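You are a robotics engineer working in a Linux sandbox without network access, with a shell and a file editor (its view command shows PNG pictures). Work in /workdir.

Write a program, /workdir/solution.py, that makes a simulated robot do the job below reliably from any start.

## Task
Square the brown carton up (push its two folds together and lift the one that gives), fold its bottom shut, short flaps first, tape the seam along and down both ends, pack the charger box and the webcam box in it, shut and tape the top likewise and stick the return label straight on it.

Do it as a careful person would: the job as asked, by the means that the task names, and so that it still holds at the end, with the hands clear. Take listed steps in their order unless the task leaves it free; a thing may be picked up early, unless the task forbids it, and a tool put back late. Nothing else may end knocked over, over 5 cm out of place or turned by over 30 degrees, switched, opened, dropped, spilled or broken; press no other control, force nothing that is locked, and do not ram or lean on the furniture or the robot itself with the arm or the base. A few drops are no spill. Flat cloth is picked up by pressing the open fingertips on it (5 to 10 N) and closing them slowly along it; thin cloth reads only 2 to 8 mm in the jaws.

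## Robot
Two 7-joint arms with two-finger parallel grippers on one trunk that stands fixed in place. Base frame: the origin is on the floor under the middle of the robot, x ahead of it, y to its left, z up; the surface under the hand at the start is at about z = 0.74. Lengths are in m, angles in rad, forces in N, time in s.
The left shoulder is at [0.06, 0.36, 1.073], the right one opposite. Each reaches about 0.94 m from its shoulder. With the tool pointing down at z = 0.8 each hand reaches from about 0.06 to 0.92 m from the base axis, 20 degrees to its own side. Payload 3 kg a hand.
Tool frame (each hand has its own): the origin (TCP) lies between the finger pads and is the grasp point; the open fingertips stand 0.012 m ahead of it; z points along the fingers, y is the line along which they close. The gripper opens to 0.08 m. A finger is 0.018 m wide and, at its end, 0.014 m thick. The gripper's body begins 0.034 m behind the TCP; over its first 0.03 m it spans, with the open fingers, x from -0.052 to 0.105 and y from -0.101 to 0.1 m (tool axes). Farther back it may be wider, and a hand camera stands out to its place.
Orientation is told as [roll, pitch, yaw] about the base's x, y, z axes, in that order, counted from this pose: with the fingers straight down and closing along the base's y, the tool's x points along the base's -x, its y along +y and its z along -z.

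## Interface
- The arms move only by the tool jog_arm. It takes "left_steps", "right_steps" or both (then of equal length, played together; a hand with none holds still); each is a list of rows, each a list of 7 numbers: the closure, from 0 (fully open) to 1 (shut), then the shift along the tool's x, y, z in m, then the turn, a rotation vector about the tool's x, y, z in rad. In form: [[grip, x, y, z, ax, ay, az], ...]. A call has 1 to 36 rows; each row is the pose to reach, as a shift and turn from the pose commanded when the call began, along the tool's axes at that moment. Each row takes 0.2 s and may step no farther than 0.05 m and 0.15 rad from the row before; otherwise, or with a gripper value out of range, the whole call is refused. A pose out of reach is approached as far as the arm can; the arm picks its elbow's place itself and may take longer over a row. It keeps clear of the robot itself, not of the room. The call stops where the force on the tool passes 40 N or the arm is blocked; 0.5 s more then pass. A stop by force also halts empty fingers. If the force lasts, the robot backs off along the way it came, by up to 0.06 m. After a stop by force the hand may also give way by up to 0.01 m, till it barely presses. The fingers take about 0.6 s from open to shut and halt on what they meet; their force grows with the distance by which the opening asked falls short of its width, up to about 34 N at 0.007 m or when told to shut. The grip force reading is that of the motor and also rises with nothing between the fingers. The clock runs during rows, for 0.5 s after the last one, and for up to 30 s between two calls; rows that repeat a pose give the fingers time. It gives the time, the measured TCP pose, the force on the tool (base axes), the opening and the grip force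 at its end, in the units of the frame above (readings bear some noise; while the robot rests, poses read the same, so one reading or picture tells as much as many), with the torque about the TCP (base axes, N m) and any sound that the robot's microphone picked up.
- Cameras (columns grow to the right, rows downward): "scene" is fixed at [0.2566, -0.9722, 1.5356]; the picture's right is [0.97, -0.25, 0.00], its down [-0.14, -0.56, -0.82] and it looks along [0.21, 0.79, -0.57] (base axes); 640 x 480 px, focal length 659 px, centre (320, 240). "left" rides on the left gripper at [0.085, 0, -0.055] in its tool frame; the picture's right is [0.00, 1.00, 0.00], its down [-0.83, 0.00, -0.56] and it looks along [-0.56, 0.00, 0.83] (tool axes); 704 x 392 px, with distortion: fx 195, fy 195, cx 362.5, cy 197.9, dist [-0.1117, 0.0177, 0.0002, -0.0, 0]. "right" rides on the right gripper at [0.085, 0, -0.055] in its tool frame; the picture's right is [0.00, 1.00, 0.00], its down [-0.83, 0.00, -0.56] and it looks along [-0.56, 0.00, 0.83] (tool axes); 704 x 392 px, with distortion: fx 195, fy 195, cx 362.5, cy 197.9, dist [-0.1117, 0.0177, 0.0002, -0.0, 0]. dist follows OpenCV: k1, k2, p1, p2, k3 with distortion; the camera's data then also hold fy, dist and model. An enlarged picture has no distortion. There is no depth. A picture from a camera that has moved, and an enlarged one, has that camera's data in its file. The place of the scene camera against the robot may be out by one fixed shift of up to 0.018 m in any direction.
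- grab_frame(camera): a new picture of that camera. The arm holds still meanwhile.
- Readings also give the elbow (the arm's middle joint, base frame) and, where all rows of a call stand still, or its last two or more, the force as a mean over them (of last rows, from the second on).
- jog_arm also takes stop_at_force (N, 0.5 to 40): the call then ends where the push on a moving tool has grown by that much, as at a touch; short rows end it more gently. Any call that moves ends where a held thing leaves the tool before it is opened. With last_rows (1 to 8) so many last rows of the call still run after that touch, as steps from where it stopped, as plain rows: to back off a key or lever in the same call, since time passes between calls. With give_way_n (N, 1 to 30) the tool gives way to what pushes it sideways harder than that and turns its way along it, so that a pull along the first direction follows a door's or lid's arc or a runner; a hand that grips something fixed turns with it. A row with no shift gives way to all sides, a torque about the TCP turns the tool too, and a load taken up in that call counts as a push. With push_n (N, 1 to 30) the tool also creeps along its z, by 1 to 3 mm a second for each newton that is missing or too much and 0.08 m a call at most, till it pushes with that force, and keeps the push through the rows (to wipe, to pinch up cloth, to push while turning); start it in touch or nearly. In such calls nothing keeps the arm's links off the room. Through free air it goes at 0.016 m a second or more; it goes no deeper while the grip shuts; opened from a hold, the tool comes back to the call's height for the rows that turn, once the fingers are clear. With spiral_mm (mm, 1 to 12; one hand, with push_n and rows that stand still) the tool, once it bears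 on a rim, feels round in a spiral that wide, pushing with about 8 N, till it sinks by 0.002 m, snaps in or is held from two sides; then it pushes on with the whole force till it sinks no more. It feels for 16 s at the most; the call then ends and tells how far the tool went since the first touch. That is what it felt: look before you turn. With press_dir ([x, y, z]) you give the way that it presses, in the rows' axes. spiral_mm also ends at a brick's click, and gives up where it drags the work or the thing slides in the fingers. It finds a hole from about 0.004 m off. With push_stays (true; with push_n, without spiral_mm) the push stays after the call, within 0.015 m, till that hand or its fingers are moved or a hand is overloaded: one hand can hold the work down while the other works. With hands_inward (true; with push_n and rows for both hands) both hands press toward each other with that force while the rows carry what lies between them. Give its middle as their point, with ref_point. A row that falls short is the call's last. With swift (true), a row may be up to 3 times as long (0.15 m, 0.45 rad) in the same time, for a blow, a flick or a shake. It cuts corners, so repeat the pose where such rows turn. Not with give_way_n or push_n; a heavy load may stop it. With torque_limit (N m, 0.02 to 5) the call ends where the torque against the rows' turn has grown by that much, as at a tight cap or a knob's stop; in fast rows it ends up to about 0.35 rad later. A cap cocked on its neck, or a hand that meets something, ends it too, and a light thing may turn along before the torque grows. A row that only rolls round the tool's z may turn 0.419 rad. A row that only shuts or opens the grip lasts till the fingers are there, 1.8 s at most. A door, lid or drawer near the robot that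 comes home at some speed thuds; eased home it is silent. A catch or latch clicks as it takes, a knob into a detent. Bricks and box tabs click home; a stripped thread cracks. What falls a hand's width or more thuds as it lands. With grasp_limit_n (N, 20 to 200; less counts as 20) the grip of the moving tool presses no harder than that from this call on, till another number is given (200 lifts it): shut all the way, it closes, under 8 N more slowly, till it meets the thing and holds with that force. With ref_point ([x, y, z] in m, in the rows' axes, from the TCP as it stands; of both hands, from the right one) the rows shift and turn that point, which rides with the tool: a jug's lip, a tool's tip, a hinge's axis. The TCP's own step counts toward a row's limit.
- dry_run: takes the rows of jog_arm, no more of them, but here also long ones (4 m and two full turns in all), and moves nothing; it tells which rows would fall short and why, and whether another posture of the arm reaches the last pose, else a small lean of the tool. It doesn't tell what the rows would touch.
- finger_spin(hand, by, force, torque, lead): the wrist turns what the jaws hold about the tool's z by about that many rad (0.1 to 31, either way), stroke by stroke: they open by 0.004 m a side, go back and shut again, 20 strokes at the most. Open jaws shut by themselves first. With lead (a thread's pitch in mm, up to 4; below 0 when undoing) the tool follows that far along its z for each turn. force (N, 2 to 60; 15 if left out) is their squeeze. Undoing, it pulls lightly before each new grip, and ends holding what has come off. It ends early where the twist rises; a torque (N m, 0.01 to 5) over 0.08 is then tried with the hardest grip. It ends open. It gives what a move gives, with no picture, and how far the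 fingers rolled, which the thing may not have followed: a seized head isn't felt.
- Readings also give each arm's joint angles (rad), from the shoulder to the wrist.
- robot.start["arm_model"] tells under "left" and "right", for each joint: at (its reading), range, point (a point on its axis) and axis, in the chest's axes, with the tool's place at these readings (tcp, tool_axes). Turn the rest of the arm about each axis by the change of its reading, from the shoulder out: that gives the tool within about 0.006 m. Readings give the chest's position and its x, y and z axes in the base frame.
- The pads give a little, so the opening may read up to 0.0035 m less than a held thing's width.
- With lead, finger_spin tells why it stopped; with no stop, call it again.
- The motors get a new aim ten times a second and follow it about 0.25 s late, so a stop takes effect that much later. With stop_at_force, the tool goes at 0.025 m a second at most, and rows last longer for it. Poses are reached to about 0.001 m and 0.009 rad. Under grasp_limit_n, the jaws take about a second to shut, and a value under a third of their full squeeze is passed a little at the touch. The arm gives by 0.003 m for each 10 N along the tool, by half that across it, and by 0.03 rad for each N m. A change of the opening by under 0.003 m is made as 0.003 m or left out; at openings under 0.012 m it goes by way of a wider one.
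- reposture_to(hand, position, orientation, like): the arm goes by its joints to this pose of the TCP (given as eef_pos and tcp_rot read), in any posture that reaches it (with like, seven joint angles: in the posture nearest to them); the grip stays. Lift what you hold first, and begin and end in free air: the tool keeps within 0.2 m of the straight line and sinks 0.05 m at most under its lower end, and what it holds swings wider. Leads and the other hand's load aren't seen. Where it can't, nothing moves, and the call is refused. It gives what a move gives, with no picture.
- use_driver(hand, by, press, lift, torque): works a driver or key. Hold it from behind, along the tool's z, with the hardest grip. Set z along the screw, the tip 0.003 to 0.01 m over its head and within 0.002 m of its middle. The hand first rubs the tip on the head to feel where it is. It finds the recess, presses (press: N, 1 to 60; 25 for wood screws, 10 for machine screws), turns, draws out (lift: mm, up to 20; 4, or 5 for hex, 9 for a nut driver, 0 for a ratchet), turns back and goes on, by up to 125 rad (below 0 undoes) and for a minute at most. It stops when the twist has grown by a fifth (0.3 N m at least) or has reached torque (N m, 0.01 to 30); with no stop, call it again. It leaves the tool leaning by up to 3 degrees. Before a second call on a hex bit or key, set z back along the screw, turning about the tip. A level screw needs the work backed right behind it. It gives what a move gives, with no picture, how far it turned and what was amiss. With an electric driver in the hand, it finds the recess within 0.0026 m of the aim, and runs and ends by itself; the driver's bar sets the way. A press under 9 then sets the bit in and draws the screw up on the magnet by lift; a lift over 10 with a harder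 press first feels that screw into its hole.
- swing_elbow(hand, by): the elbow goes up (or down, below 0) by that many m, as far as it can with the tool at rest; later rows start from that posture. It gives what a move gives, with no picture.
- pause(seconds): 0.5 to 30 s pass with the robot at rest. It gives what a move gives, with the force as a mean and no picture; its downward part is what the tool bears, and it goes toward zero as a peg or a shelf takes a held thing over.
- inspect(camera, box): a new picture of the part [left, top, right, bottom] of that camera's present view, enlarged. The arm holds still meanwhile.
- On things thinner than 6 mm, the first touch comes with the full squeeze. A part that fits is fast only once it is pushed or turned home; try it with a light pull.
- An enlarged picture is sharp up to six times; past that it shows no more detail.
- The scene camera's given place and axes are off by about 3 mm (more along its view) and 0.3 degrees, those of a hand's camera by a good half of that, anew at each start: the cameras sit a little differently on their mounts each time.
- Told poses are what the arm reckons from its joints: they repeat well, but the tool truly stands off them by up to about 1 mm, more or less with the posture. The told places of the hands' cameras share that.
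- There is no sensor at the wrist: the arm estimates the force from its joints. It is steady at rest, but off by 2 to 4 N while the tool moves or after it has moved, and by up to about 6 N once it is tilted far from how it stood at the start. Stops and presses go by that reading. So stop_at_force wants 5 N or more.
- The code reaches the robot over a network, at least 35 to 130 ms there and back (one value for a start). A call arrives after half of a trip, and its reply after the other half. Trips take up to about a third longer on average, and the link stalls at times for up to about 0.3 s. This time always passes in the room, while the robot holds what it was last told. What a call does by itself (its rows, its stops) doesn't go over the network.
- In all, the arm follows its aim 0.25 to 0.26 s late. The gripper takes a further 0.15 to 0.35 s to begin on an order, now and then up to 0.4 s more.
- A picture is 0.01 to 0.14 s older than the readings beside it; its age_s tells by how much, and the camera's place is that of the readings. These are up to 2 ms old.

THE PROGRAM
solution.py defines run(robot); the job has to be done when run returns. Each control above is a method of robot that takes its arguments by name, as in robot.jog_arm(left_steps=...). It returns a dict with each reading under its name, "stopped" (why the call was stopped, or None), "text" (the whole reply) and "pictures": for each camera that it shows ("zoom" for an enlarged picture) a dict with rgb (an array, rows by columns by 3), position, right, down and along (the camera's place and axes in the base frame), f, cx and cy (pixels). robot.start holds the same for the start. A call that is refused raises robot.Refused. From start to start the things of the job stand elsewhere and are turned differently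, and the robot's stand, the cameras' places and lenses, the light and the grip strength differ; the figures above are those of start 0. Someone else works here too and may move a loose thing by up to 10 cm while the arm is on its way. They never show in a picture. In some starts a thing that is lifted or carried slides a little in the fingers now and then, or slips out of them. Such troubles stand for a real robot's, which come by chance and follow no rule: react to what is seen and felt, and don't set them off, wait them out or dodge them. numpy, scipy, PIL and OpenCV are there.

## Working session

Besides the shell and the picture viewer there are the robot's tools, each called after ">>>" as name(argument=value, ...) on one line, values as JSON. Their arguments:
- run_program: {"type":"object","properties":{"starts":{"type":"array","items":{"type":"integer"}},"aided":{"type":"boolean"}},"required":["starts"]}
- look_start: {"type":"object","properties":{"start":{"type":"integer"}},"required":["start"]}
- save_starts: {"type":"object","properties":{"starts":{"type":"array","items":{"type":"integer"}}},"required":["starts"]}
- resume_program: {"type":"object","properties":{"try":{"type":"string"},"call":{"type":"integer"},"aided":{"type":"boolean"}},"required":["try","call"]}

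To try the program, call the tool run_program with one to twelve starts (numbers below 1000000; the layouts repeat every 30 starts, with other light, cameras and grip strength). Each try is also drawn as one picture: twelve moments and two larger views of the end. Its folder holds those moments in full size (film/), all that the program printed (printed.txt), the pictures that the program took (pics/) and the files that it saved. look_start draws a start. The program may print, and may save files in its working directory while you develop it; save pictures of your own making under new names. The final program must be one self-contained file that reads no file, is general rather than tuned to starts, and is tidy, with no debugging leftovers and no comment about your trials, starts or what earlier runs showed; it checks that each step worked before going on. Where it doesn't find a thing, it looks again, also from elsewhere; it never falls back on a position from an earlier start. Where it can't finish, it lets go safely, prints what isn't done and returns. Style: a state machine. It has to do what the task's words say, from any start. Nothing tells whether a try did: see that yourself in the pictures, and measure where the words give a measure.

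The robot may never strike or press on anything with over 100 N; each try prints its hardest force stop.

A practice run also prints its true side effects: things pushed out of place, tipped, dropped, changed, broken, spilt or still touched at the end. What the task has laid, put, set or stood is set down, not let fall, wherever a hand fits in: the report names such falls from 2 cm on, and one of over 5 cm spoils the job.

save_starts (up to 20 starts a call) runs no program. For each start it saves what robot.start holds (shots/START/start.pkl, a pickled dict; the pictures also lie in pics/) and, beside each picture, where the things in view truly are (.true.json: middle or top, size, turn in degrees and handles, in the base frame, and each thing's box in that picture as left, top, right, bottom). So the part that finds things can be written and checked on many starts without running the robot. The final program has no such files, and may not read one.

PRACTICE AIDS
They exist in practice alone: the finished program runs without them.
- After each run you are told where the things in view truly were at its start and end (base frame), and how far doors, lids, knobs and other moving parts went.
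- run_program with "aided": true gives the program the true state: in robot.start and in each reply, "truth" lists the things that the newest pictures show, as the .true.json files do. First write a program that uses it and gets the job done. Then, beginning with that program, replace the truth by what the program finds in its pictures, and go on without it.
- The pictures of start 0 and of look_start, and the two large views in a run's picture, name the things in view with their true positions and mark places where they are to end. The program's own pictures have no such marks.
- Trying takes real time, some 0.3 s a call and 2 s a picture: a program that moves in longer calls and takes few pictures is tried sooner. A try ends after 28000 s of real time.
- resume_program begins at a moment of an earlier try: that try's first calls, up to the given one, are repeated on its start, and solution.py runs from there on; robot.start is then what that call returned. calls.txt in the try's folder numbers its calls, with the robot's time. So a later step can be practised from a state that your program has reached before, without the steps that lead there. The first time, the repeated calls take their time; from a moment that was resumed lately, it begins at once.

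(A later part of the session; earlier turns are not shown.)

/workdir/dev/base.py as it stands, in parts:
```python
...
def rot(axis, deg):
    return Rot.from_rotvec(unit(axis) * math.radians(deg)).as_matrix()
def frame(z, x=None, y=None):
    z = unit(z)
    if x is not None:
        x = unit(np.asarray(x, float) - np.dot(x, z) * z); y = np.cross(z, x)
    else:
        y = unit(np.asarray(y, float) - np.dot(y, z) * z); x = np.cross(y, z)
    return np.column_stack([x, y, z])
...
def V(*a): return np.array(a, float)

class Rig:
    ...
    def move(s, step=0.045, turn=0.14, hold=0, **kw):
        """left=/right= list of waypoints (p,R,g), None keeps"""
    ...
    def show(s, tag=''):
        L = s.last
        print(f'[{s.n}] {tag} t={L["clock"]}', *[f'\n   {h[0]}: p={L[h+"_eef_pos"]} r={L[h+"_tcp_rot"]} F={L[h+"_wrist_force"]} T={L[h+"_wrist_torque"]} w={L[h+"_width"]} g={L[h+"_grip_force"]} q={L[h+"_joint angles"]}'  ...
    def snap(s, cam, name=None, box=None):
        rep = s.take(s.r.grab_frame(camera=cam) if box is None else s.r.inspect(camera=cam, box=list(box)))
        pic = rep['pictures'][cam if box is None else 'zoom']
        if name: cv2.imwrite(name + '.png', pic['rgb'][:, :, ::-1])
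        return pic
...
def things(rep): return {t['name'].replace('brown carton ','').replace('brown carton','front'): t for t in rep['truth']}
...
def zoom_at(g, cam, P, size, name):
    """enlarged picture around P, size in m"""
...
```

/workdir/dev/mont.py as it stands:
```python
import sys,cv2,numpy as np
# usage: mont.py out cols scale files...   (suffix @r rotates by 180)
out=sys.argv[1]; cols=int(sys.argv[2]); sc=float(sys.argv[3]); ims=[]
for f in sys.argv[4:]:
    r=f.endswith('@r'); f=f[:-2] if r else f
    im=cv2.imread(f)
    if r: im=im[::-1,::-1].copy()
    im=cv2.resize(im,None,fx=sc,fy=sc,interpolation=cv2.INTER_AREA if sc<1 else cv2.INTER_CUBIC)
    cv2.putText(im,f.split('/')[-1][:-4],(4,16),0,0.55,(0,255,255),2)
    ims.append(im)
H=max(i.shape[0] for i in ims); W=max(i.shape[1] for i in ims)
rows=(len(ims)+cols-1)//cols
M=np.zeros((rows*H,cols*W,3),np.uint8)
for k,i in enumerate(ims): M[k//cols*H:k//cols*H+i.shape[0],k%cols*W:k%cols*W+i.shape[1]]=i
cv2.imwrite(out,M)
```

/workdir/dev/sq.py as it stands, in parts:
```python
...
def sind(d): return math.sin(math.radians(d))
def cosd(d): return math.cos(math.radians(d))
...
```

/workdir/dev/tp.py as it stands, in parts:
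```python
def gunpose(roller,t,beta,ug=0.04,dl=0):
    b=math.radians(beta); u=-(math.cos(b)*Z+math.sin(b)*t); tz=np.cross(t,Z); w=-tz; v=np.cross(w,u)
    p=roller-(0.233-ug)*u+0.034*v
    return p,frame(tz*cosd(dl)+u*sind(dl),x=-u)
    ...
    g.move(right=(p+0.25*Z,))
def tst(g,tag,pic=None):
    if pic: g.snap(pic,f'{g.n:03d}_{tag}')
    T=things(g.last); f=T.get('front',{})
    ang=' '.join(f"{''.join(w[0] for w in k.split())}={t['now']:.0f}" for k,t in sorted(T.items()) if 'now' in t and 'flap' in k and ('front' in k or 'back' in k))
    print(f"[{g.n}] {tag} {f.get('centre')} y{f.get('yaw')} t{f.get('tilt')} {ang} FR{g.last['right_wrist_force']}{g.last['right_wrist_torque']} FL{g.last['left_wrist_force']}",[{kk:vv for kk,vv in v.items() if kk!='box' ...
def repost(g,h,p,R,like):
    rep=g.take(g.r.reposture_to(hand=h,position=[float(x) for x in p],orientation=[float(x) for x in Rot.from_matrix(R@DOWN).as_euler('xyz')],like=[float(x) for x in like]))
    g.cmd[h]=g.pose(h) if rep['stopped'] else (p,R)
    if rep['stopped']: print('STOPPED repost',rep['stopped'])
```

>>> resume_program(try="runs/025_start16", call=135, aided=true)

```text
start 16: the program ran to its end; ended at 256 s after 7 calls; force stops 0; side effects: tape gun is still touched; picture: runs/026_start16/film.png
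truly, at the start (base frame, m): brown carton middle [0.47, -0.055, 0.742], turned -90.0 degrees; charger box middle [0.385, 0.165, 0.758], turned -86.0 degrees; brown carton inside top [0.425, -0.055, 0.818], turned -90.0 degrees; webcam box middle [0.491, 0.202, 0.76], turned 108.0 degrees; return label middle [0.65, 0.185, 0.815], turned -90.0 degrees; carton leaflet middle [0.759, -0.13, 0.882], turned -90.0 degrees; brown carton back top flap middle [0.559, -0.205, 0.751], turned to 0.0 degrees (shut 90.0, open 0.0); brown carton front top flap middle [0.559, -0.055, 0.742], turned to 0.0 degrees (shut 90.0, open 0.0); brown carton back wall middle [0.47, -0.205, 0.751], turned to 178.0 degrees (shut 90.0, open 0.0); brown carton left top flap middle [0.555, -0.02, 0.748], turned to 0.0 degrees (shut 90.0, open 0.0); label feeder middle [0.676, 0.185, 0.777], turned -90.0 degrees; brown carton right top flap middle [0.555, -0.24, 0.744], turned to -0.0 degrees (shut 90.0, open 0.0); brown carton left wall middle [0.47, -0.02, 0.748], turned to 2.0 degrees (shut 90.0, open 0.0); brown carton right wall middle [0.47, -0.24, 0.744], turned to 2.0 degrees (shut 90.0, open 0.0); brown carton back bottom flap middle [0.381, -0.205, 0.751], turned to 0.0 degrees (shut 90.0, open 0.0); brown carton front bottom flap middle [0.381, -0.055, 0.742], turned to 0.0 degrees (shut 90.0, open 0.0)
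truly, at the end (base frame, m): brown carton middle [0.383, -0.062, 0.866], turned -119.0 degrees; charger box middle [0.385, 0.165, 0.758], turned -86.0 degrees; brown carton inside top [0.45, -0.099, 0.911], turned -119.0 degrees; webcam box middle [0.491, 0.202, 0.76], turned 108.0 degrees; return label middle [0.65, 0.185, 0.815], turned -90.0 degrees; red tape gun middle [0.478, -0.507, 1.224], turned 61.0 degrees; brown carton front bottom flap middle [0.417, -0.08, 0.918], turned to 88.1 degrees (shut 90.0, open 0.0); brown carton left bottom flap middle [0.486, -0.035, 0.914], turned to 89.6 degrees (shut 90.0, open 0.0); brown carton back bottom flap middle [0.484, -0.119, 0.919], turned to 87.9 degrees (shut 90.0, open 0.0); brown carton right bottom flap middle [0.415, -0.164, 0.914], turned to 89.6 degrees (shut 90.0, open 0.0); brown carton back wall middle [0.517, -0.137, 0.866], turned to 90.3 degrees (shut 90.0, open 0.0); brown carton right wall middle [0.396, -0.197, 0.866], turned to 89.7 degrees (shut 90.0, open 0.0); carton leaflet middle [0.759, -0.13, 0.882], turned -90.0 degrees; label feeder middle [0.676, 0.185, 0.777], turned -90.0 degrees
truly, parts that move: brown carton back top flap turns from 90 (shut) to 0 (open) degrees: 0 at the start, 0 to 0 on the way, 0 at the end; brown carton front top flap turns from 90 (shut) to 0 (open) degrees: 0 at the start, 0 to 0.8 on the way, 0.8 at the end; brown carton back wall turns from 90 (shut) to 0 (open) degrees: 178 at the start, 90.3 to 178 on the way, 90.3 at the end; brown carton left top flap turns from 90 (shut) to 0 (open) degrees: 0 at the start, 0 to 0 on the way, 0 at the end; brown carton right top flap turns from 90 (shut) to 0 (open) degrees: -0 at the start, -0 to -0 on the way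, -0 at the end; brown carton left wall turns from 90 (shut) to 0 (open) degrees: 2 at the start, 2 to 89.7 on the way, 89.7 at the end; brown carton right wall turns from 90 (shut) to 0 (open) degrees: 2 at the start, 2 to 89.7 on the way, 89.7 at the end; brown carton back bottom flap turns from 90 (shut) to 0 (open) degrees: 0 at the start, 0 to 88 on the way, 87.9 at the end
[2] l [0.383, -0.062, 0.866] y-119.0 t90 bbf=88 fbf=88 FR[-0.1, 3.1, -7.6][0.11, 0.37, 0.1] FL[-0.7, 0.6, -1.2] [] {'heard': None}
[4] away [0.383, -0.062, 0.866] y-119.0 t90 bbf=88 fbf=88 FR[2.1, 3.7, -8.2][0.18, 0.28, 0.15] FL[-0.1, -0.3, -1.8] [] {'heard': None}
[7] l [0.383, -0.062, 0.866] y-119.0 t90 bbf=88 fbf=88 FR[2.1, 3.7, -8.2][0.18, 0.28, 0.15] FL[-0.1, -0.3, -1.8] [] {'heard': None}
taken
```

```bash
cd /workdir; python dev/mont.py tmp/a.png 2 1 runs/026_start16/0*.png
```

```text
(no output)
```

View /workdir/tmp/a.png

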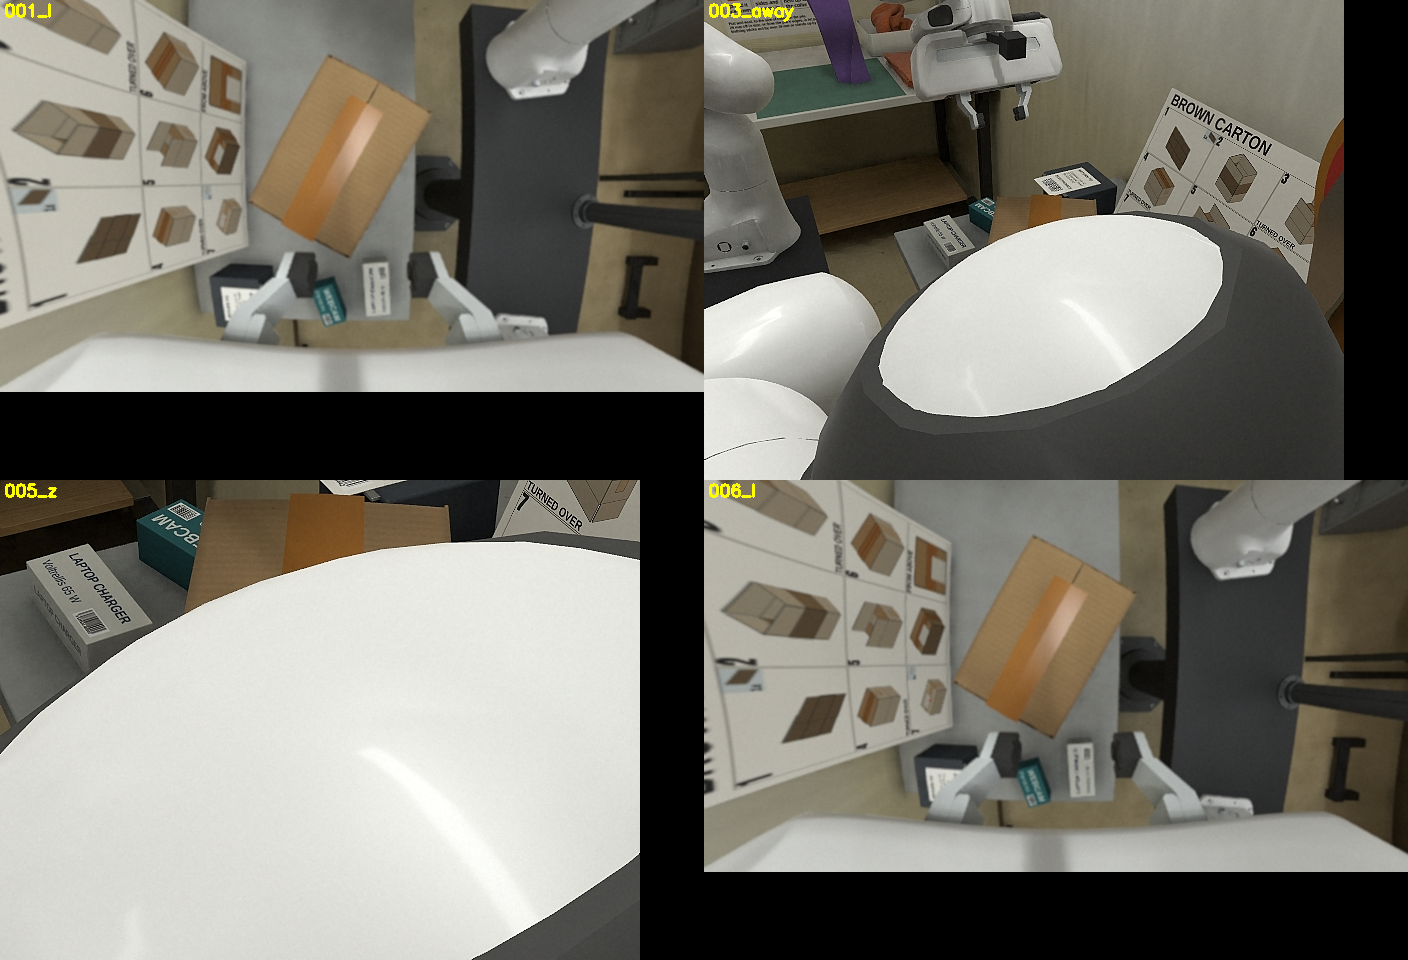

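```bash
cd /workdir; python - <<'E'
s=open('dev/tp.py').read()
s=s[:s.index('def tst')]+'''def tst(g,tag,pic=None):
    hd=g.last.get('heard')
    if pic: g.snap(pic,f'{g.n:03d}_{tag}')
    T=things(g.last); f=T.get('front',{})
    print(f"[{g.n}] {tag} {f.get('centre')} {f.get('yaw')} R{g.last['right_wrist_force']} L{g.last['left_wrist_force']}",hd or '')
'''+s[s.index('def repost'):]
open('dev/tp.py','w').write(s)
E
cat > dev/e7.py <<'E'
def run(robot):
    g=Rig(robot); g.grip['left']=0.38
    c=V(0.439,-0.119,0.9205); a=V(0.5,0.866,0); t=-a; DL=15; f=np.cross(a,Z)
    gp=lambda s,z,b: gunpose(c+s*a+z*Z,t,b,0.04,DL)
    g.cmd['right']=gp(0.062,0.011,-10)
    p,R=g.cmd['left']
    g.move(left=[(p-0.12*f+0.02*Z,),(V(0.3,0.1,1.0),)],step=0.03)
    for s,z,b in ((0.03,0.0105,0),(0.0,0.010,10),(-0.04,0.009,25),(-0.08,0.008,35)):
        g.move(right=gp(s,z,b),step=0.005,turn=0.05); tst(g,f'{s},{z},{b}')
    h=c+0.07*a+0.012*Z
    g.move(left=[(h+0.06*Z,R),(h+0.01*Z,)]); g.move(left=(h-0.002*Z,),step=0.004); tst(g,'hold')
    for s,z,b in ((-0.105,0.007,48),(-0.114,0.005,50),(-0.119,0.0,50),(-0.120,-0.015,50),(-0.120,-0.03,50),(-0.120,-0.05,50),(-0.120,-0.06,50),(-0.120,-0.06,44),(-0.120,-0.06,38),(-0.121,-0.06,32),(-0.124,-0.06,26)):
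        g.move(right=gp(s,z,b),step=0.005,turn=0.05); tst(g,f'{s},{z},{b}')
    g.move(right=gp(-0.16,-0.06,26),step=0.005,turn=0.05); tst(g,'off')
    g.move(right=gp(-0.25,0.15,20),step=0.02,turn=0.05); tst(g,'off2','scene')
    zoom_at(g,'scene',c-0.11*a-0.03*Z,0.3,'z')
    g.move(left=(h+0.1*Z,)); g.move(left=(h+0.12*a+0.0*Z,frame(-Z*0.9-a*0.3,x=a))); tst(g,'l','left')
E
cat dev/base.py dev/sq.py dev/sq2.py dev/fl.py dev/tp.py dev/e7.py > solution.py; sed -i '$ d' solution.py
```

```text
(no output)
```

>>> resume_program(try="runs/024_start16", call=111, aided=true)

```text
start 16: the program ran to its end; ended at 251 s after 23 calls; force stops 0; side effects: return carton back bottom is still touched; return carton front bottom is still touched; tape gun is still touched; picture: runs/027_start16/film.png
truly, at the start (base frame, m): brown carton middle [0.47, -0.055, 0.742], turned -90.0 degrees; charger box middle [0.385, 0.165, 0.758], turned -86.0 degrees; brown carton inside top [0.425, -0.055, 0.818], turned -90.0 degrees; webcam box middle [0.491, 0.202, 0.76], turned 108.0 degrees; return label middle [0.65, 0.185, 0.815], turned -90.0 degrees; carton leaflet middle [0.759, -0.13, 0.882], turned -90.0 degrees; brown carton back top flap middle [0.559, -0.205, 0.751], turned to 0.0 degrees (shut 90.0, open 0.0); brown carton front top flap middle [0.559, -0.055, 0.742], turned to 0.0 degrees (shut 90.0, open 0.0); brown carton back wall middle [0.47, -0.205, 0.751], turned to 178.0 degrees (shut 90.0, open 0.0); brown carton left top flap middle [0.555, -0.02, 0.748], turned to 0.0 degrees (shut 90.0, open 0.0); label feeder middle [0.676, 0.185, 0.777], turned -90.0 degrees; brown carton right top flap middle [0.555, -0.24, 0.744], turned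 to -0.0 degrees (shut 90.0, open 0.0); brown carton left wall middle [0.47, -0.02, 0.748], turned to 2.0 degrees (shut 90.0, open 0.0); brown carton right wall middle [0.47, -0.24, 0.744], turned to 2.0 degrees (shut 90.0, open 0.0); brown carton back bottom flap middle [0.381, -0.205, 0.751], turned to 0.0 degrees (shut 90.0, open 0.0); brown carton front bottom flap middle [0.381, -0.055, 0.742], turned to 0.0 degrees (shut 90.0, open 0.0)
truly, at the end (base frame, m): brown carton middle [0.376, -0.079, 0.866], turned -120.0 degrees; charger box middle [0.385, 0.165, 0.758], turned -86.0 degrees; brown carton inside top [0.442, -0.117, 0.911], turned -120.0 degrees; webcam box middle [0.491, 0.202, 0.76], turned 108.0 degrees; red tape gun middle [0.313, -0.335, 1.223], turned 58.0 degrees; brown carton front bottom flap middle [0.409, -0.098, 0.918], turned to 88.3 degrees (shut 90.0, open 0.0); brown carton back bottom flap middle [0.476, -0.137, 0.918], turned to 88.2 degrees (shut 90.0, open 0.0); brown carton back wall middle [0.509, -0.156, 0.866], turned to 90.3 degrees (shut 90.0, open 0.0); brown carton right bottom flap middle [0.406, -0.181, 0.913], turned to 89.6 degrees (shut 90.0, open 0.0); brown carton right wall middle [0.387, -0.214, 0.866], turned to 89.7 degrees (shut 90.0, open 0.0); brown carton right top flap middle [0.387, -0.214, 0.782], turned to -0.0 degrees (shut 90.0, open 0.0); carton leaflet middle [0.759, -0.13, 0.882], turned -90.0 degrees; label feeder middle [0.676, 0.185, 0.777], turned -90.0 degrees
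truly, parts that move: brown carton back top flap turns from 90 (shut) to 0 (open) degrees: 0 at the start, 0 to 0 on the way, 0 at the end; brown carton front top flap turns from 90 (shut) to 0 (open) degrees: 0 at the start, 0 to 0 on the way, 0 at the end; brown carton back wall turns from 90 (shut) to 0 (open) degrees: 178 at the start, 90.3 to 178 on the way, 90.3 at the end; brown carton left top flap turns from 90 (shut) to 0 (open) degrees: 0 at the start, 0 to 0 on the way, 0 at the end; brown carton right top flap turns from 90 (shut) to 0 (open) degrees: -0 at the start, -0 to -0 on the way, -0 at the end; brown carton left wall turns from 90 (shut) to 0 (open) degrees: 2 at the start, 2 to 2 on the way, 2 at the end; brown carton right wall turns from 90 (shut) to 0 (open) degrees: 2 at the start, 2 to 89.7 on the way, 89.7 at the end; brown carton back bottom flap turns from 90 (shut) to 0 (open) degrees: 0 at the start, 0 to 88.2 on the way, 88.2 at the end
[2] 0.03,0.0105,0 [0.372, -0.081, 0.866] -120.0 R[2.0, 4.9, 3.1] L[1.9, -0.7, -1.7] rip, rip
[3] 0.0,0.01,10 [0.372, -0.081, 0.866] -120.0 R[1.9, 6.8, 2.4] L[1.6, -1.8, -1.4] rip
[4] -0.04,0.009,25 [0.372, -0.081, 0.866] -120.0 R[2.5, 4.8, -1.3] L[0.9, -1.6, -0.4] rip, rip
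[5] -0.08,0.008,35 [0.372, -0.081, 0.866] -120.0 R[1.3, 5.9, 1.8] L[0.6, -1.2, -0.6] rip, rip, rip
[7] hold [0.373, -0.082, 0.866] -120.0 R[0.7, 3.7, 0.3] L[-1.7, 0.0, 8.5] 
[8] -0.105,0.007,48 [0.374, -0.082, 0.866] -120.0 R[1.4, 3.7, -2.6] L[-0.2, -0.8, 7.0] rip
[9] -0.114,0.005,50 [0.374, -0.082, 0.866] -120.0 R[-0.9, 3.5, 1.8] L[-0.3, -0.7, 7.6] 
[10] -0.119,0.0,50 [0.374, -0.082, 0.866] -120.0 R[1.1, -0.5, -0.6] L[-1.1, 1.2, 8.7] 
[11] -0.12,-0.015,50 [0.376, -0.079, 0.866] -120.0 R[0.3, 2.1, -6.9] L[2.9, 2.7, 8.5] 
[12] -0.12,-0.03,50 [0.376, -0.079, 0.866] -120.0 R[-0.1, 0.9, -6.7] L[2.6, 2.8, 8.9] 
[13] -0.12,-0.05,50 [0.376, -0.079, 0.866] -120.0 R[-0.1, 2.1, -8.2] L[2.5, 3.6, 8.6] 
[14] -0.12,-0.06,50 [0.376, -0.079, 0.866] -120.0 R[-0.6, 1.5, -6.8] L[2.4, 2.8, 9.0] 
[15] -0.12,-0.06,44 [0.376, -0.079, 0.866] -120.0 R[-0.3, 1.4, -7.9] L[2.6, 2.2, 8.3] 
[16] -0.12,-0.06,38 [0.376, -0.079, 0.866] -120.0 R[-1.5, -0.4, -8.8] L[2.7, 2.6, 8.6] snap
[17] -0.121,-0.06,32 [0.376, -0.079, 0.866] -120.0 R[-5.2, -8.2, 2.3] L[2.9, 3.5, 8.4] 
[18] -0.124,-0.06,26 [0.376, -0.078, 0.866] -120.0 R[-4.7, -5.9, 2.0] L[3.5, 5.0, 7.5] 
[19] off [0.376, -0.079, 0.866] -120.0 R[0.1, 3.1, -7.5] L[2.2, 2.7, 8.4] 
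[21] off2 [0.376, -0.079, 0.866] -120.0 R[1.8, 4.0, -7.5] L[2.0, 2.5, 8.6]
```

```bash
cd /workdir; python dev/mont.py tmp/a.png 2 1 runs/027_start16/0*.png
```

```text
(no output)
```

View /workdir/tmp/a.png

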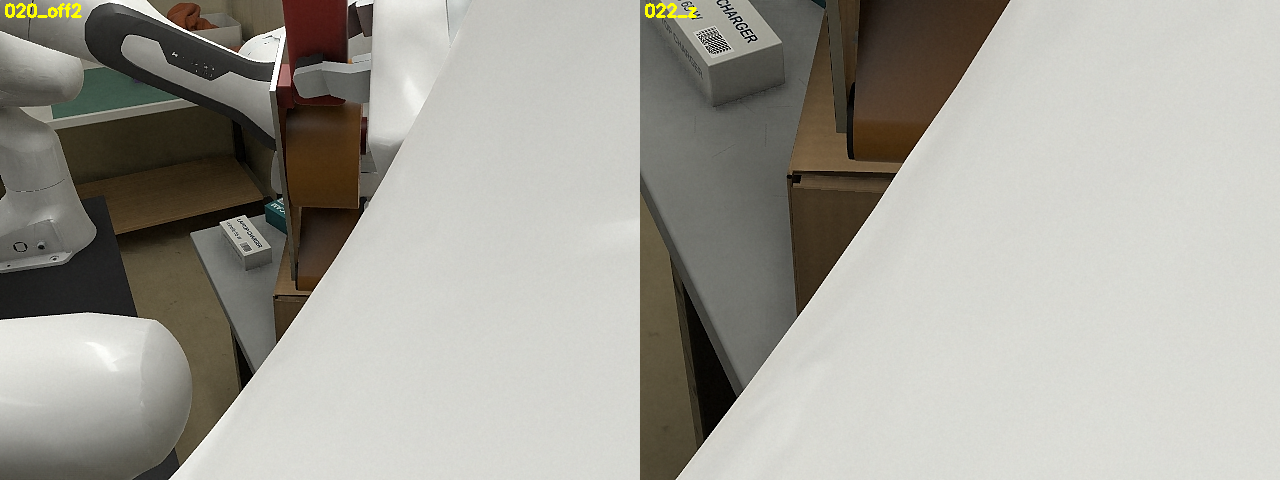

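```bash
cd /workdir; cat > dev/e7.py <<'E'
def run(robot):
    g=Rig(robot); g.grip['left']=0.38
    c=V(0.439,-0.119,0.9205); a=V(0.5,0.866,0); t=-a; DL=15; f=np.cross(a,Z)
    gp=lambda s,z,b: gunpose(c+s*a+z*Z,t,b,0.04,DL)
    g.cmd['right']=gp(-0.08,0.008,35)
    g.move(left=(g.cmd['left'][0]-0.004*Z,),step=0.004); tst(g,'hold')
    for s,z,b in ((-0.105,0.006,48),(-0.112,0.005,50),(-0.117,0.0,50),(-0.116,-0.015,50),(-0.115,-0.03,50),(-0.115,-0.04,50),(-0.115,-0.05,50),(-0.115,-0.06,50),(-0.115,-0.07,50),(-0.116,-0.07,44),(-0.117,-0.07,41)):
        g.move(right=gp(s,z,b),step=0.005,turn=0.05); tst(g,f'{s},{z},{b}')
    g.move(right=gp(-0.16,-0.07,41),step=0.005,turn=0.05); tst(g,'off')
    g.move(right=gp(-0.22,0.05,30),step=0.02,turn=0.05)
    u=rot(Z,2)@X; R=frame(-Z*cosd(DL)+u*sind(DL),x=-u); p=V(0.413,-0.445,0.769)+0.04*u
    g.move(right=[(p+0.3*Z,rot(Z,40)@R),(p+0.2*Z,R),(p+0.03*Z,)],turn=0.1)
    g.move(right=(p,),step=0.005); g.move(right=(None,None,0.3)); g.move(right=(p+0.15*Z,)); g.show()
    tst(g,'put','scene')
    g.move(left=(g.cmd['left'][0]+0.1*Z,))
    for h,s in (('left',1),('right',-1)):
        g.move(**{h:(c+s*0.2*a+0.06*Z,frame(-Z,x=s*a),0.0)}); tst(g,'end'+h,h)
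E
cat dev/base.py dev/sq.py dev/sq2.py dev/fl.py dev/tp.py dev/e7.py > solution.py; sed -i 's/frame(-Z,x=s\*a),0.0)})/frame(-Z,x=-X),0.0)})/' solution.py
```

```text
(no output)
```

>>> resume_program(try="runs/027_start16", call=118, aided=true)

```text
start 16: the program ran to its end; ended at 264 s after 24 calls; force stops 0; side effects: none; picture: runs/028_start16/film.png
truly, at the start (base frame, m): brown carton middle [0.47, -0.055, 0.742], turned -90.0 degrees; charger box middle [0.385, 0.165, 0.758], turned -86.0 degrees; brown carton inside top [0.425, -0.055, 0.818], turned -90.0 degrees; webcam box middle [0.491, 0.202, 0.76], turned 108.0 degrees; return label middle [0.65, 0.185, 0.815], turned -90.0 degrees; carton leaflet middle [0.759, -0.13, 0.882], turned -90.0 degrees; brown carton back top flap middle [0.559, -0.205, 0.751], turned to 0.0 degrees (shut 90.0, open 0.0); brown carton front top flap middle [0.559, -0.055, 0.742], turned to 0.0 degrees (shut 90.0, open 0.0); brown carton back wall middle [0.47, -0.205, 0.751], turned to 178.0 degrees (shut 90.0, open 0.0); brown carton left top flap middle [0.555, -0.02, 0.748], turned to 0.0 degrees (shut 90.0, open 0.0); label feeder middle [0.676, 0.185, 0.777], turned -90.0 degrees; brown carton right top flap middle [0.555, -0.24, 0.744], turned to -0.0 degrees (shut 90.0, open 0.0); brown carton left wall middle [0.47, -0.02, 0.748], turned to 2.0 degrees (shut 90.0, open 0.0); brown carton right wall middle [0.47, -0.24, 0.744], turned to 2.0 degrees (shut 90.0, open 0.0); brown carton back bottom flap middle [0.381, -0.205, 0.751], turned to 0.0 degrees (shut 90.0, open 0.0); brown carton front bottom flap middle [0.381, -0.055, 0.742], turned to 0.0 degrees (shut 90.0,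 open 0.0)
truly, at the end (base frame, m): brown carton middle [0.373, -0.082, 0.866], turned -120.0 degrees; charger box middle [0.385, 0.165, 0.758], turned -86.0 degrees; brown carton inside top [0.44, -0.12, 0.911], turned -120.0 degrees; webcam box middle [0.491, 0.202, 0.76], turned 108.0 degrees; return label middle [0.65, 0.185, 0.815], turned -90.0 degrees; brown carton left wall middle [0.495, -0.023, 0.866], turned to 89.7 degrees (shut 90.0, open 0.0); brown carton left bottom flap middle [0.476, -0.056, 0.913], turned to 89.6 degrees (shut 90.0, open 0.0); brown carton right bottom flap middle [0.404, -0.184, 0.914], turned to 89.6 degrees (shut 90.0, open 0.0); brown carton right wall middle [0.385, -0.218, 0.866], turned to 89.7 degrees (shut 90.0, open 0.0); brown carton front bottom flap middle [0.407, -0.101, 0.918], turned to 88.5 degrees (shut 90.0, open 0.0); brown carton back bottom flap middle [0.473, -0.14, 0.918], turned to 88.4 degrees (shut 90.0, open 0.0); brown carton left top flap middle [0.495, -0.023, 0.782], turned to 0.0 degrees (shut 90.0, open 0.0); brown carton right top flap middle [0.384, -0.217, 0.782], turned to -0.0 degrees (shut 90.0, open 0.0); brown carton back wall middle [0.507, -0.159, 0.866], turned to 90.3 degrees (shut 90.0, open 0.0); label feeder middle [0.676, 0.185, 0.777], turned -90.0 degrees; brown carton front top flap middle [0.373, -0.082, 0.778], turned to -0.7 degrees (shut 90.0, open 0.0)
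truly, parts that move: brown carton back top flap turns from 90 (shut) to 0 (open) degrees: 0 at the start, 0 to 0 on the way, 0 at the end; brown carton front top flap turns from 90 (shut) to 0 (open) degrees: 0 at the start, -0.7 to 0 on the way, -0.7 at the end; brown carton back wall turns from 90 (shut) to 0 (open) degrees: 178 at the start, 90.3 to 178 on the way, 90.3 at the end; brown carton left top flap turns from 90 (shut) to 0 (open) degrees: 0 at the start, 0 to 0 on the way, 0 at the end; brown carton right top flap turns from 90 (shut) to 0 (open) degrees: -0 at the start, -0 to -0 on the way, -0 at the end; brown carton left wall turns from 90 (shut) to 0 (open) degrees: 2 at the start, 2 to 89.7 on the way, 89.7 at the end; brown carton right wall turns from 90 (shut) to 0 (open) degrees: 2 at the start, 2 to 89.7 on the way, 89.7 at the end; brown carton back bottom flap turns from 90 (shut) to 0 (open) degrees: 0 at the start, 0 to 88.4 on the way, 88.4 at the end
[1] hold [0.374, -0.082, 0.866] -120.0 R[1.1, 3.6, -0.2] L[-1.7, 0.2, 15.1] 
[2] -0.105,0.006,48 [0.374, -0.082, 0.866] -120.0 R[1.8, 4.2, -2.8] L[0.9, -0.6, 14.9] rip
[3] -0.112,0.005,50 [0.374, -0.082, 0.866] -120.0 R[1.3, 5.3, 0.0] L[0.6, -0.4, 15.1] 
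[4] -0.117,0.0,50 [0.374, -0.083, 0.866] -120.0 R[1.6, 4.3, 0.4] L[1.8, -0.5, 14.9] 
[5] -0.116,-0.015,50 [0.374, -0.083, 0.866] -120.0 R[-1.5, 2.9, 3.0] L[1.0, -0.7, 14.9] 
[6] -0.115,-0.03,50 [0.375, -0.083, 0.866] -120.0 R[-0.5, 2.4, 3.8] L[1.0, -0.5, 15.0] rip
[7] -0.115,-0.04,50 [0.375, -0.083, 0.866] -120.0 R[-0.4, 2.7, 4.2] L[1.2, -0.8, 15.3] 
[8] -0.115,-0.05,50 [0.375, -0.083, 0.866] -120.0 R[0.4, 3.9, 4.1] L[1.7, -0.4, 14.8] rip
[9] -0.115,-0.06,50 [0.375, -0.083, 0.866] -120.0 R[0.1, 3.7, 6.3] L[0.9, -0.6, 15.4] 
[10] -0.115,-0.07,50 [0.375, -0.083, 0.866] -120.0 R[-0.8, 4.5, 5.8] L[1.3, -0.7, 15.2] 
[11] -0.116,-0.07,44 [0.375, -0.083, 0.866] -120.0 R[0.1, 0.9, 6.6] L[1.8, -1.3, 14.5] rip
[12] -0.117,-0.07,41 [0.375, -0.083, 0.866] -120.0 R[-1.3, 1.9, 7.9] L[1.3, -1.0, 15.7] 
[13] off [0.374, -0.083, 0.866] -120.0 R[2.7, 4.6, 4.5] L[1.6, -0.7, 15.3] rip
[18]  t=258.7 
   l: p=[0.4748, -0.0586, 0.9333] r=[-0.009, -0.002, 1.051] F=[0.1, -0.5, 15.0] T=[0.17, 0.48, -0.05] w=0.0492 g=0.0 q=[-1.19, -0.86, 1.817, 1.993, 0.956, 1.112, 1.244] 
   r: p=[0.4516, -0.445, 0.9242] r=[-0.009, -0.26, 0.038] F=[0.3, 0.5, 1.3] T=[-0.12, -0.02, -0.05] w=0.0559 g=0.0 q=[1.042, -1.267, -1.452, 2.738, -1.51, 1.131, 0.649]
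[19] put [0.375, -0.083, 0.866] -120.0 R[0.3, 0.5, 1.3] L[0.1, -0.5, 15.0] 
[22] endleft [0.373, -0.082, 0.866] -120.0 R[-1.0, -0.3, 1.1] L[2.4, 1.4, -1.4] 
[24] endright [0.373, -0.082, 0.866] -120.0 R[1.5, 1.3, -0.6] L[1.8, 0.4, -1.9]
```

```bash
cd /workdir; python dev/mont.py tmp/a.png 2 1 runs/028_start16/0*.png
```

```text
(no output)
```

View /workdir/tmp/a.png

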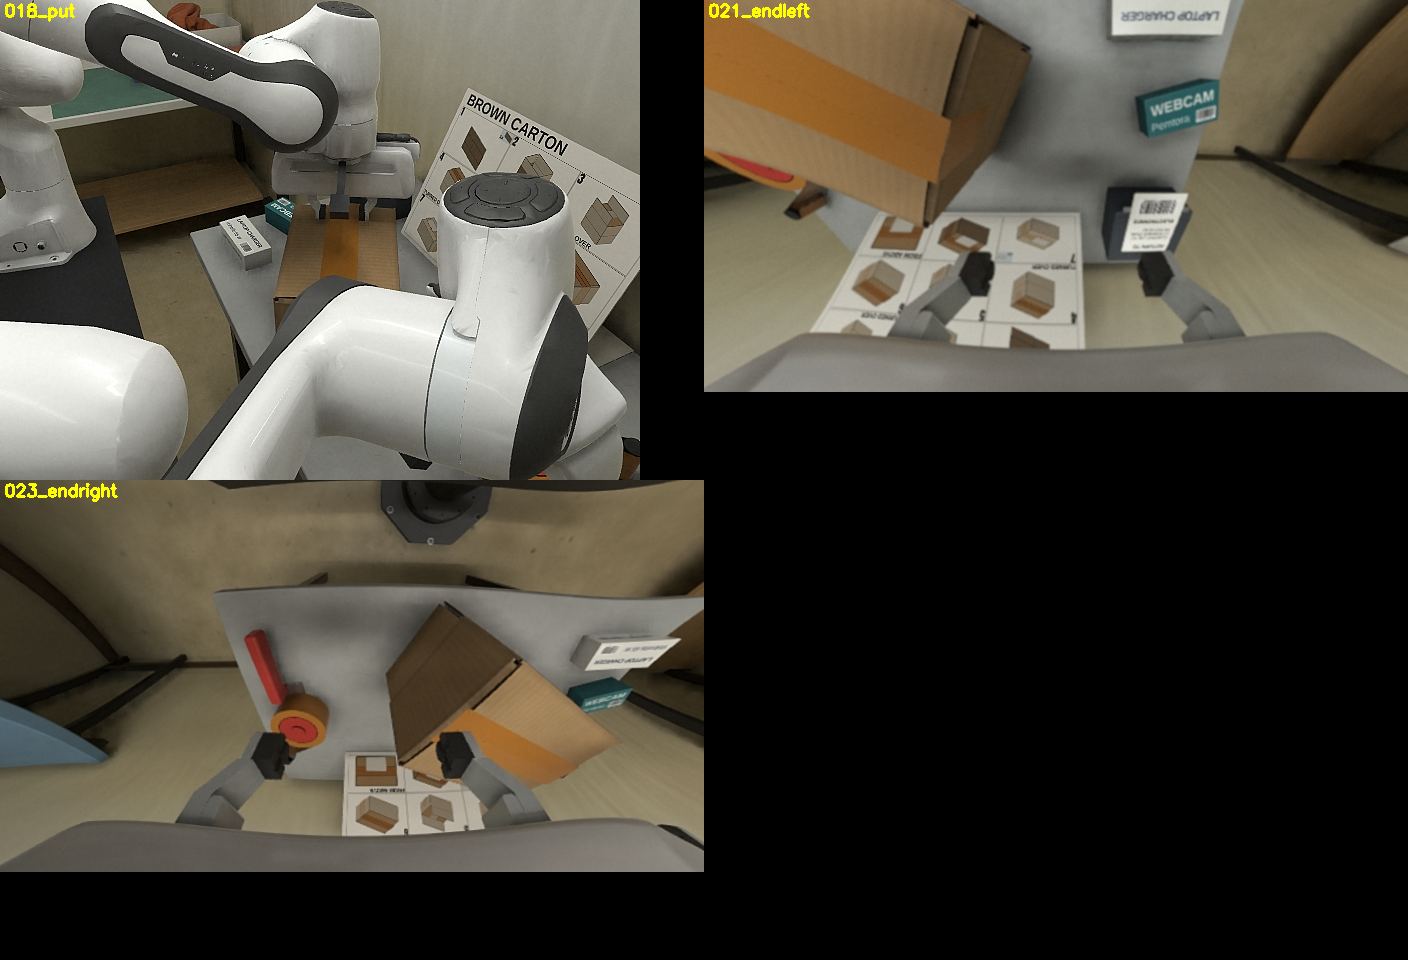

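```bash
cd /workdir; python - <<'E'
s=open('dev/e7.py').read()
i=s.index('((-0.105'); j=s.index(':\n',i)
s=s[:i]+'((-0.105,0.007,48),(-0.116,0.006,50),(-0.123,0.001,50),(-0.122,-0.006,50),(-0.117,-0.012,50),(-0.116,-0.02,50),(-0.116,-0.03,50),(-0.116,-0.04,50),(-0.116,-0.05,50),(-0.116,-0.06,50),(-0.116,-0.07,50),(-0.117,-0.07,44),(-0.118,-0.07,41),(-0.118,-0.07,38))'+s[j:]
s=s.replace("frame(-Z,x=s*a),0.0)","frame(-Z,x=-X),0.0)")
open('dev/e7.py','w').write(s)
E
cat dev/base.py dev/sq.py dev/sq2.py dev/fl.py dev/tp.py dev/e7.py > solution.py
```

```text
(no output)
```

>>> resume_program(try="runs/027_start16", call=118, aided=true)

```text
start 16: the program ran to its end; ended at 268 s after 27 calls; force stops 0; side effects: none; picture: runs/029_start16/film.png
truly, at the start (base frame, m): brown carton middle [0.47, -0.055, 0.742], turned -90.0 degrees; charger box middle [0.385, 0.165, 0.758], turned -86.0 degrees; brown carton inside top [0.425, -0.055, 0.818], turned -90.0 degrees; webcam box middle [0.491, 0.202, 0.76], turned 108.0 degrees; return label middle [0.65, 0.185, 0.815], turned -90.0 degrees; carton leaflet middle [0.759, -0.13, 0.882], turned -90.0 degrees; brown carton back top flap middle [0.559, -0.205, 0.751], turned to 0.0 degrees (shut 90.0, open 0.0); brown carton front top flap middle [0.559, -0.055, 0.742], turned to 0.0 degrees (shut 90.0, open 0.0); brown carton back wall middle [0.47, -0.205, 0.751], turned to 178.0 degrees (shut 90.0, open 0.0); brown carton left top flap middle [0.555, -0.02, 0.748], turned to 0.0 degrees (shut 90.0, open 0.0); label feeder middle [0.676, 0.185, 0.777], turned -90.0 degrees; brown carton right top flap middle [0.555, -0.24, 0.744], turned to -0.0 degrees (shut 90.0, open 0.0); brown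 carton left wall middle [0.47, -0.02, 0.748], turned to 2.0 degrees (shut 90.0, open 0.0); brown carton right wall middle [0.47, -0.24, 0.744], turned to 2.0 degrees (shut 90.0, open 0.0); brown carton back bottom flap middle [0.381, -0.205, 0.751], turned to 0.0 degrees (shut 90.0, open 0.0); brown carton front bottom flap middle [0.381, -0.055, 0.742], turned to 0.0 degrees (shut 90.0, open 0.0)
truly, at the end (base frame, m): brown carton middle [0.375, -0.08, 0.866], turned -120.0 degrees; charger box middle [0.385, 0.165, 0.758], turned -86.0 degrees; brown carton inside top [0.441, -0.118, 0.911], turned -120.0 degrees; webcam box middle [0.491, 0.202, 0.76], turned 108.0 degrees; return label middle [0.65, 0.185, 0.815], turned -90.0 degrees; brown carton left wall middle [0.497, -0.021, 0.866], turned to 89.7 degrees (shut 90.0, open 0.0); brown carton left bottom flap middle [0.478, -0.054, 0.913], turned to 89.6 degrees (shut 90.0, open 0.0); brown carton right bottom flap middle [0.405, -0.182, 0.914], turned to 89.6 degrees (shut 90.0, open 0.0); brown carton right wall middle [0.386, -0.215, 0.866], turned to 89.7 degrees (shut 90.0, open 0.0); brown carton front bottom flap middle [0.408, -0.099, 0.918], turned to 88.4 degrees (shut 90.0, open 0.0); brown carton back bottom flap middle [0.475, -0.138, 0.918], turned to 88.3 degrees (shut 90.0, open 0.0); brown carton left top flap middle [0.497, -0.021, 0.782], turned to 0.0 degrees (shut 90.0, open 0.0); brown carton right top flap middle [0.386, -0.215, 0.782], turned to -0.0 degrees (shut 90.0, open 0.0); brown carton back wall middle [0.508, -0.156, 0.866], turned to 90.3 degrees (shut 90.0, open 0.0); label feeder middle [0.676, 0.185, 0.777], turned -90.0 degrees; brown carton front top flap middle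 [0.375, -0.08, 0.778], turned to -0.4 degrees (shut 90.0, open 0.0)
truly, parts that move: brown carton back top flap turns from 90 (shut) to 0 (open) degrees: 0 at the start, 0 to 3 on the way, 2.6 at the end; brown carton front top flap turns from 90 (shut) to 0 (open) degrees: 0 at the start, -1 to 0 on the way, -0.4 at the end; brown carton back wall turns from 90 (shut) to 0 (open) degrees: 178 at the start, 90.3 to 178 on the way, 90.3 at the end; brown carton left top flap turns from 90 (shut) to 0 (open) degrees: 0 at the start, 0 to 0 on the way, 0 at the end; brown carton right top flap turns from 90 (shut) to 0 (open) degrees: -0 at the start, -0 to -0 on the way, -0 at the end; brown carton left wall turns from 90 (shut) to 0 (open) degrees: 2 at the start, 2 to 89.7 on the way, 89.7 at the end; brown carton right wall turns from 90 (shut) to 0 (open) degrees: 2 at the start, 2 to 89.7 on the way, 89.7 at the end; brown carton back bottom flap turns from 90 (shut) to 0 (open) degrees: 0 at the start, 0 to 88.3 on the way, 88.3 at the end
[1] hold [0.374, -0.082, 0.866] -120.0 R[1.1, 3.6, -0.2] L[-1.7, 0.2, 15.1] 
[2] -0.105,0.007,48 [0.374, -0.082, 0.866] -120.0 R[1.0, 3.7, -3.0] L[0.0, -0.3, 14.2] rip
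[3] -0.116,0.006,50 [0.374, -0.082, 0.866] -120.0 R[1.3, 2.4, -7.3] L[-0.1, -0.6, 14.5] 
[4] -0.123,0.001,50 [0.374, -0.082, 0.866] -120.0 R[0.7, 3.4, -8.9] L[-0.8, -0.1, 15.6] 
[5] -0.122,-0.006,50 [0.375, -0.082, 0.866] -120.0 R[-2.4, -0.4, -8.1] L[-0.1, -0.3, 14.7] rip
[6] -0.117,-0.012,50 [0.375, -0.082, 0.866] -120.0 R[-1.4, -1.1, -6.5] L[0.3, -0.4, 14.6] 
[7] -0.116,-0.02,50 [0.375, -0.082, 0.866] -120.0 R[-2.4, -0.4, -8.6] L[0.0, 0.0, 14.5] rip
[8] -0.116,-0.03,50 [0.375, -0.082, 0.866] -120.0 R[-3.8, 0.5, -8.0] L[0.0, -0.4, 14.6] 
[9] -0.116,-0.04,50 [0.375, -0.082, 0.866] -120.0 R[-2.2, -1.5, -7.9] L[0.3, 0.0, 14.4] rip
[10] -0.116,-0.05,50 [0.375, -0.082, 0.866] -120.0 R[-2.5, 0.3, -7.3] L[0.2, -0.4, 14.5] 
[11] -0.116,-0.06,50 [0.375, -0.082, 0.866] -120.0 R[-2.1, -0.5, -7.8] L[0.4, -0.6, 14.3] 
[12] -0.116,-0.07,50 [0.375, -0.082, 0.866] -120.0 R[-1.3, -1.1, -9.4] L[0.2, -0.5, 14.7] 
[13] -0.117,-0.07,44 [0.375, -0.082, 0.866] -120.0 R[-3.0, -4.7, -5.8] L[1.1, 0.9, 14.3] 
[14] -0.118,-0.07,41 [0.376, -0.081, 0.866] -120.0 R[-5.1, -7.9, -1.6] L[2.8, 2.7, 14.0] 
[15] -0.118,-0.07,38 [0.376, -0.08, 0.866] -120.0 R[-7.5, -11.5, 1.4] L[3.3, 4.0, 13.9] 
[16] off [0.376, -0.08, 0.866] -120.0 R[2.6, 4.0, -6.7] L[3.3, 3.2, 14.3] 
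[21]  t=262.2 
   l: p=[0.476, -0.0564, 0.9336] r=[-0.009, -0.005, 1.053] F=[3.8, 4.1, 14.4] T=[0.25, 0.5, -0.07] w=0.0492 g=0.0 q=[-1.192, -0.86, 1.815, 1.995, 0.955, 1.112, 1.243] 
   r: p=[0.4512, -0.4448, 0.9242] r=[-0.011, -0.262, 0.038] F=[0.7, 0.0, 0.3] T=[0.02, 0.0, -0.04] w=0.0559 g=0.0 q=[1.042, -1.267, -1.452, 2.74, -1.511, 1.131, 0.651]
[22] put [0.376, -0.08, 0.866] -120.0 R[0.7, 0.0, 0.3] L[3.8, 4.1, 14.4] 
[25] endleft [0.375, -0.08, 0.866] -120.0 R[1.8, 0.5, 2.0] L[0.9, -1.3, -0.4] 
[27] endright [0.375, -0.08, 0.866] -120.0 R[1.3, -0.8, -1.1] L[2.2, -1.8, -2.1]
```

```bash
cd /workdir; python dev/mont.py tmp/a.png 2 1 runs/029_start16/0*end*.png
```

```text
(no output)
```

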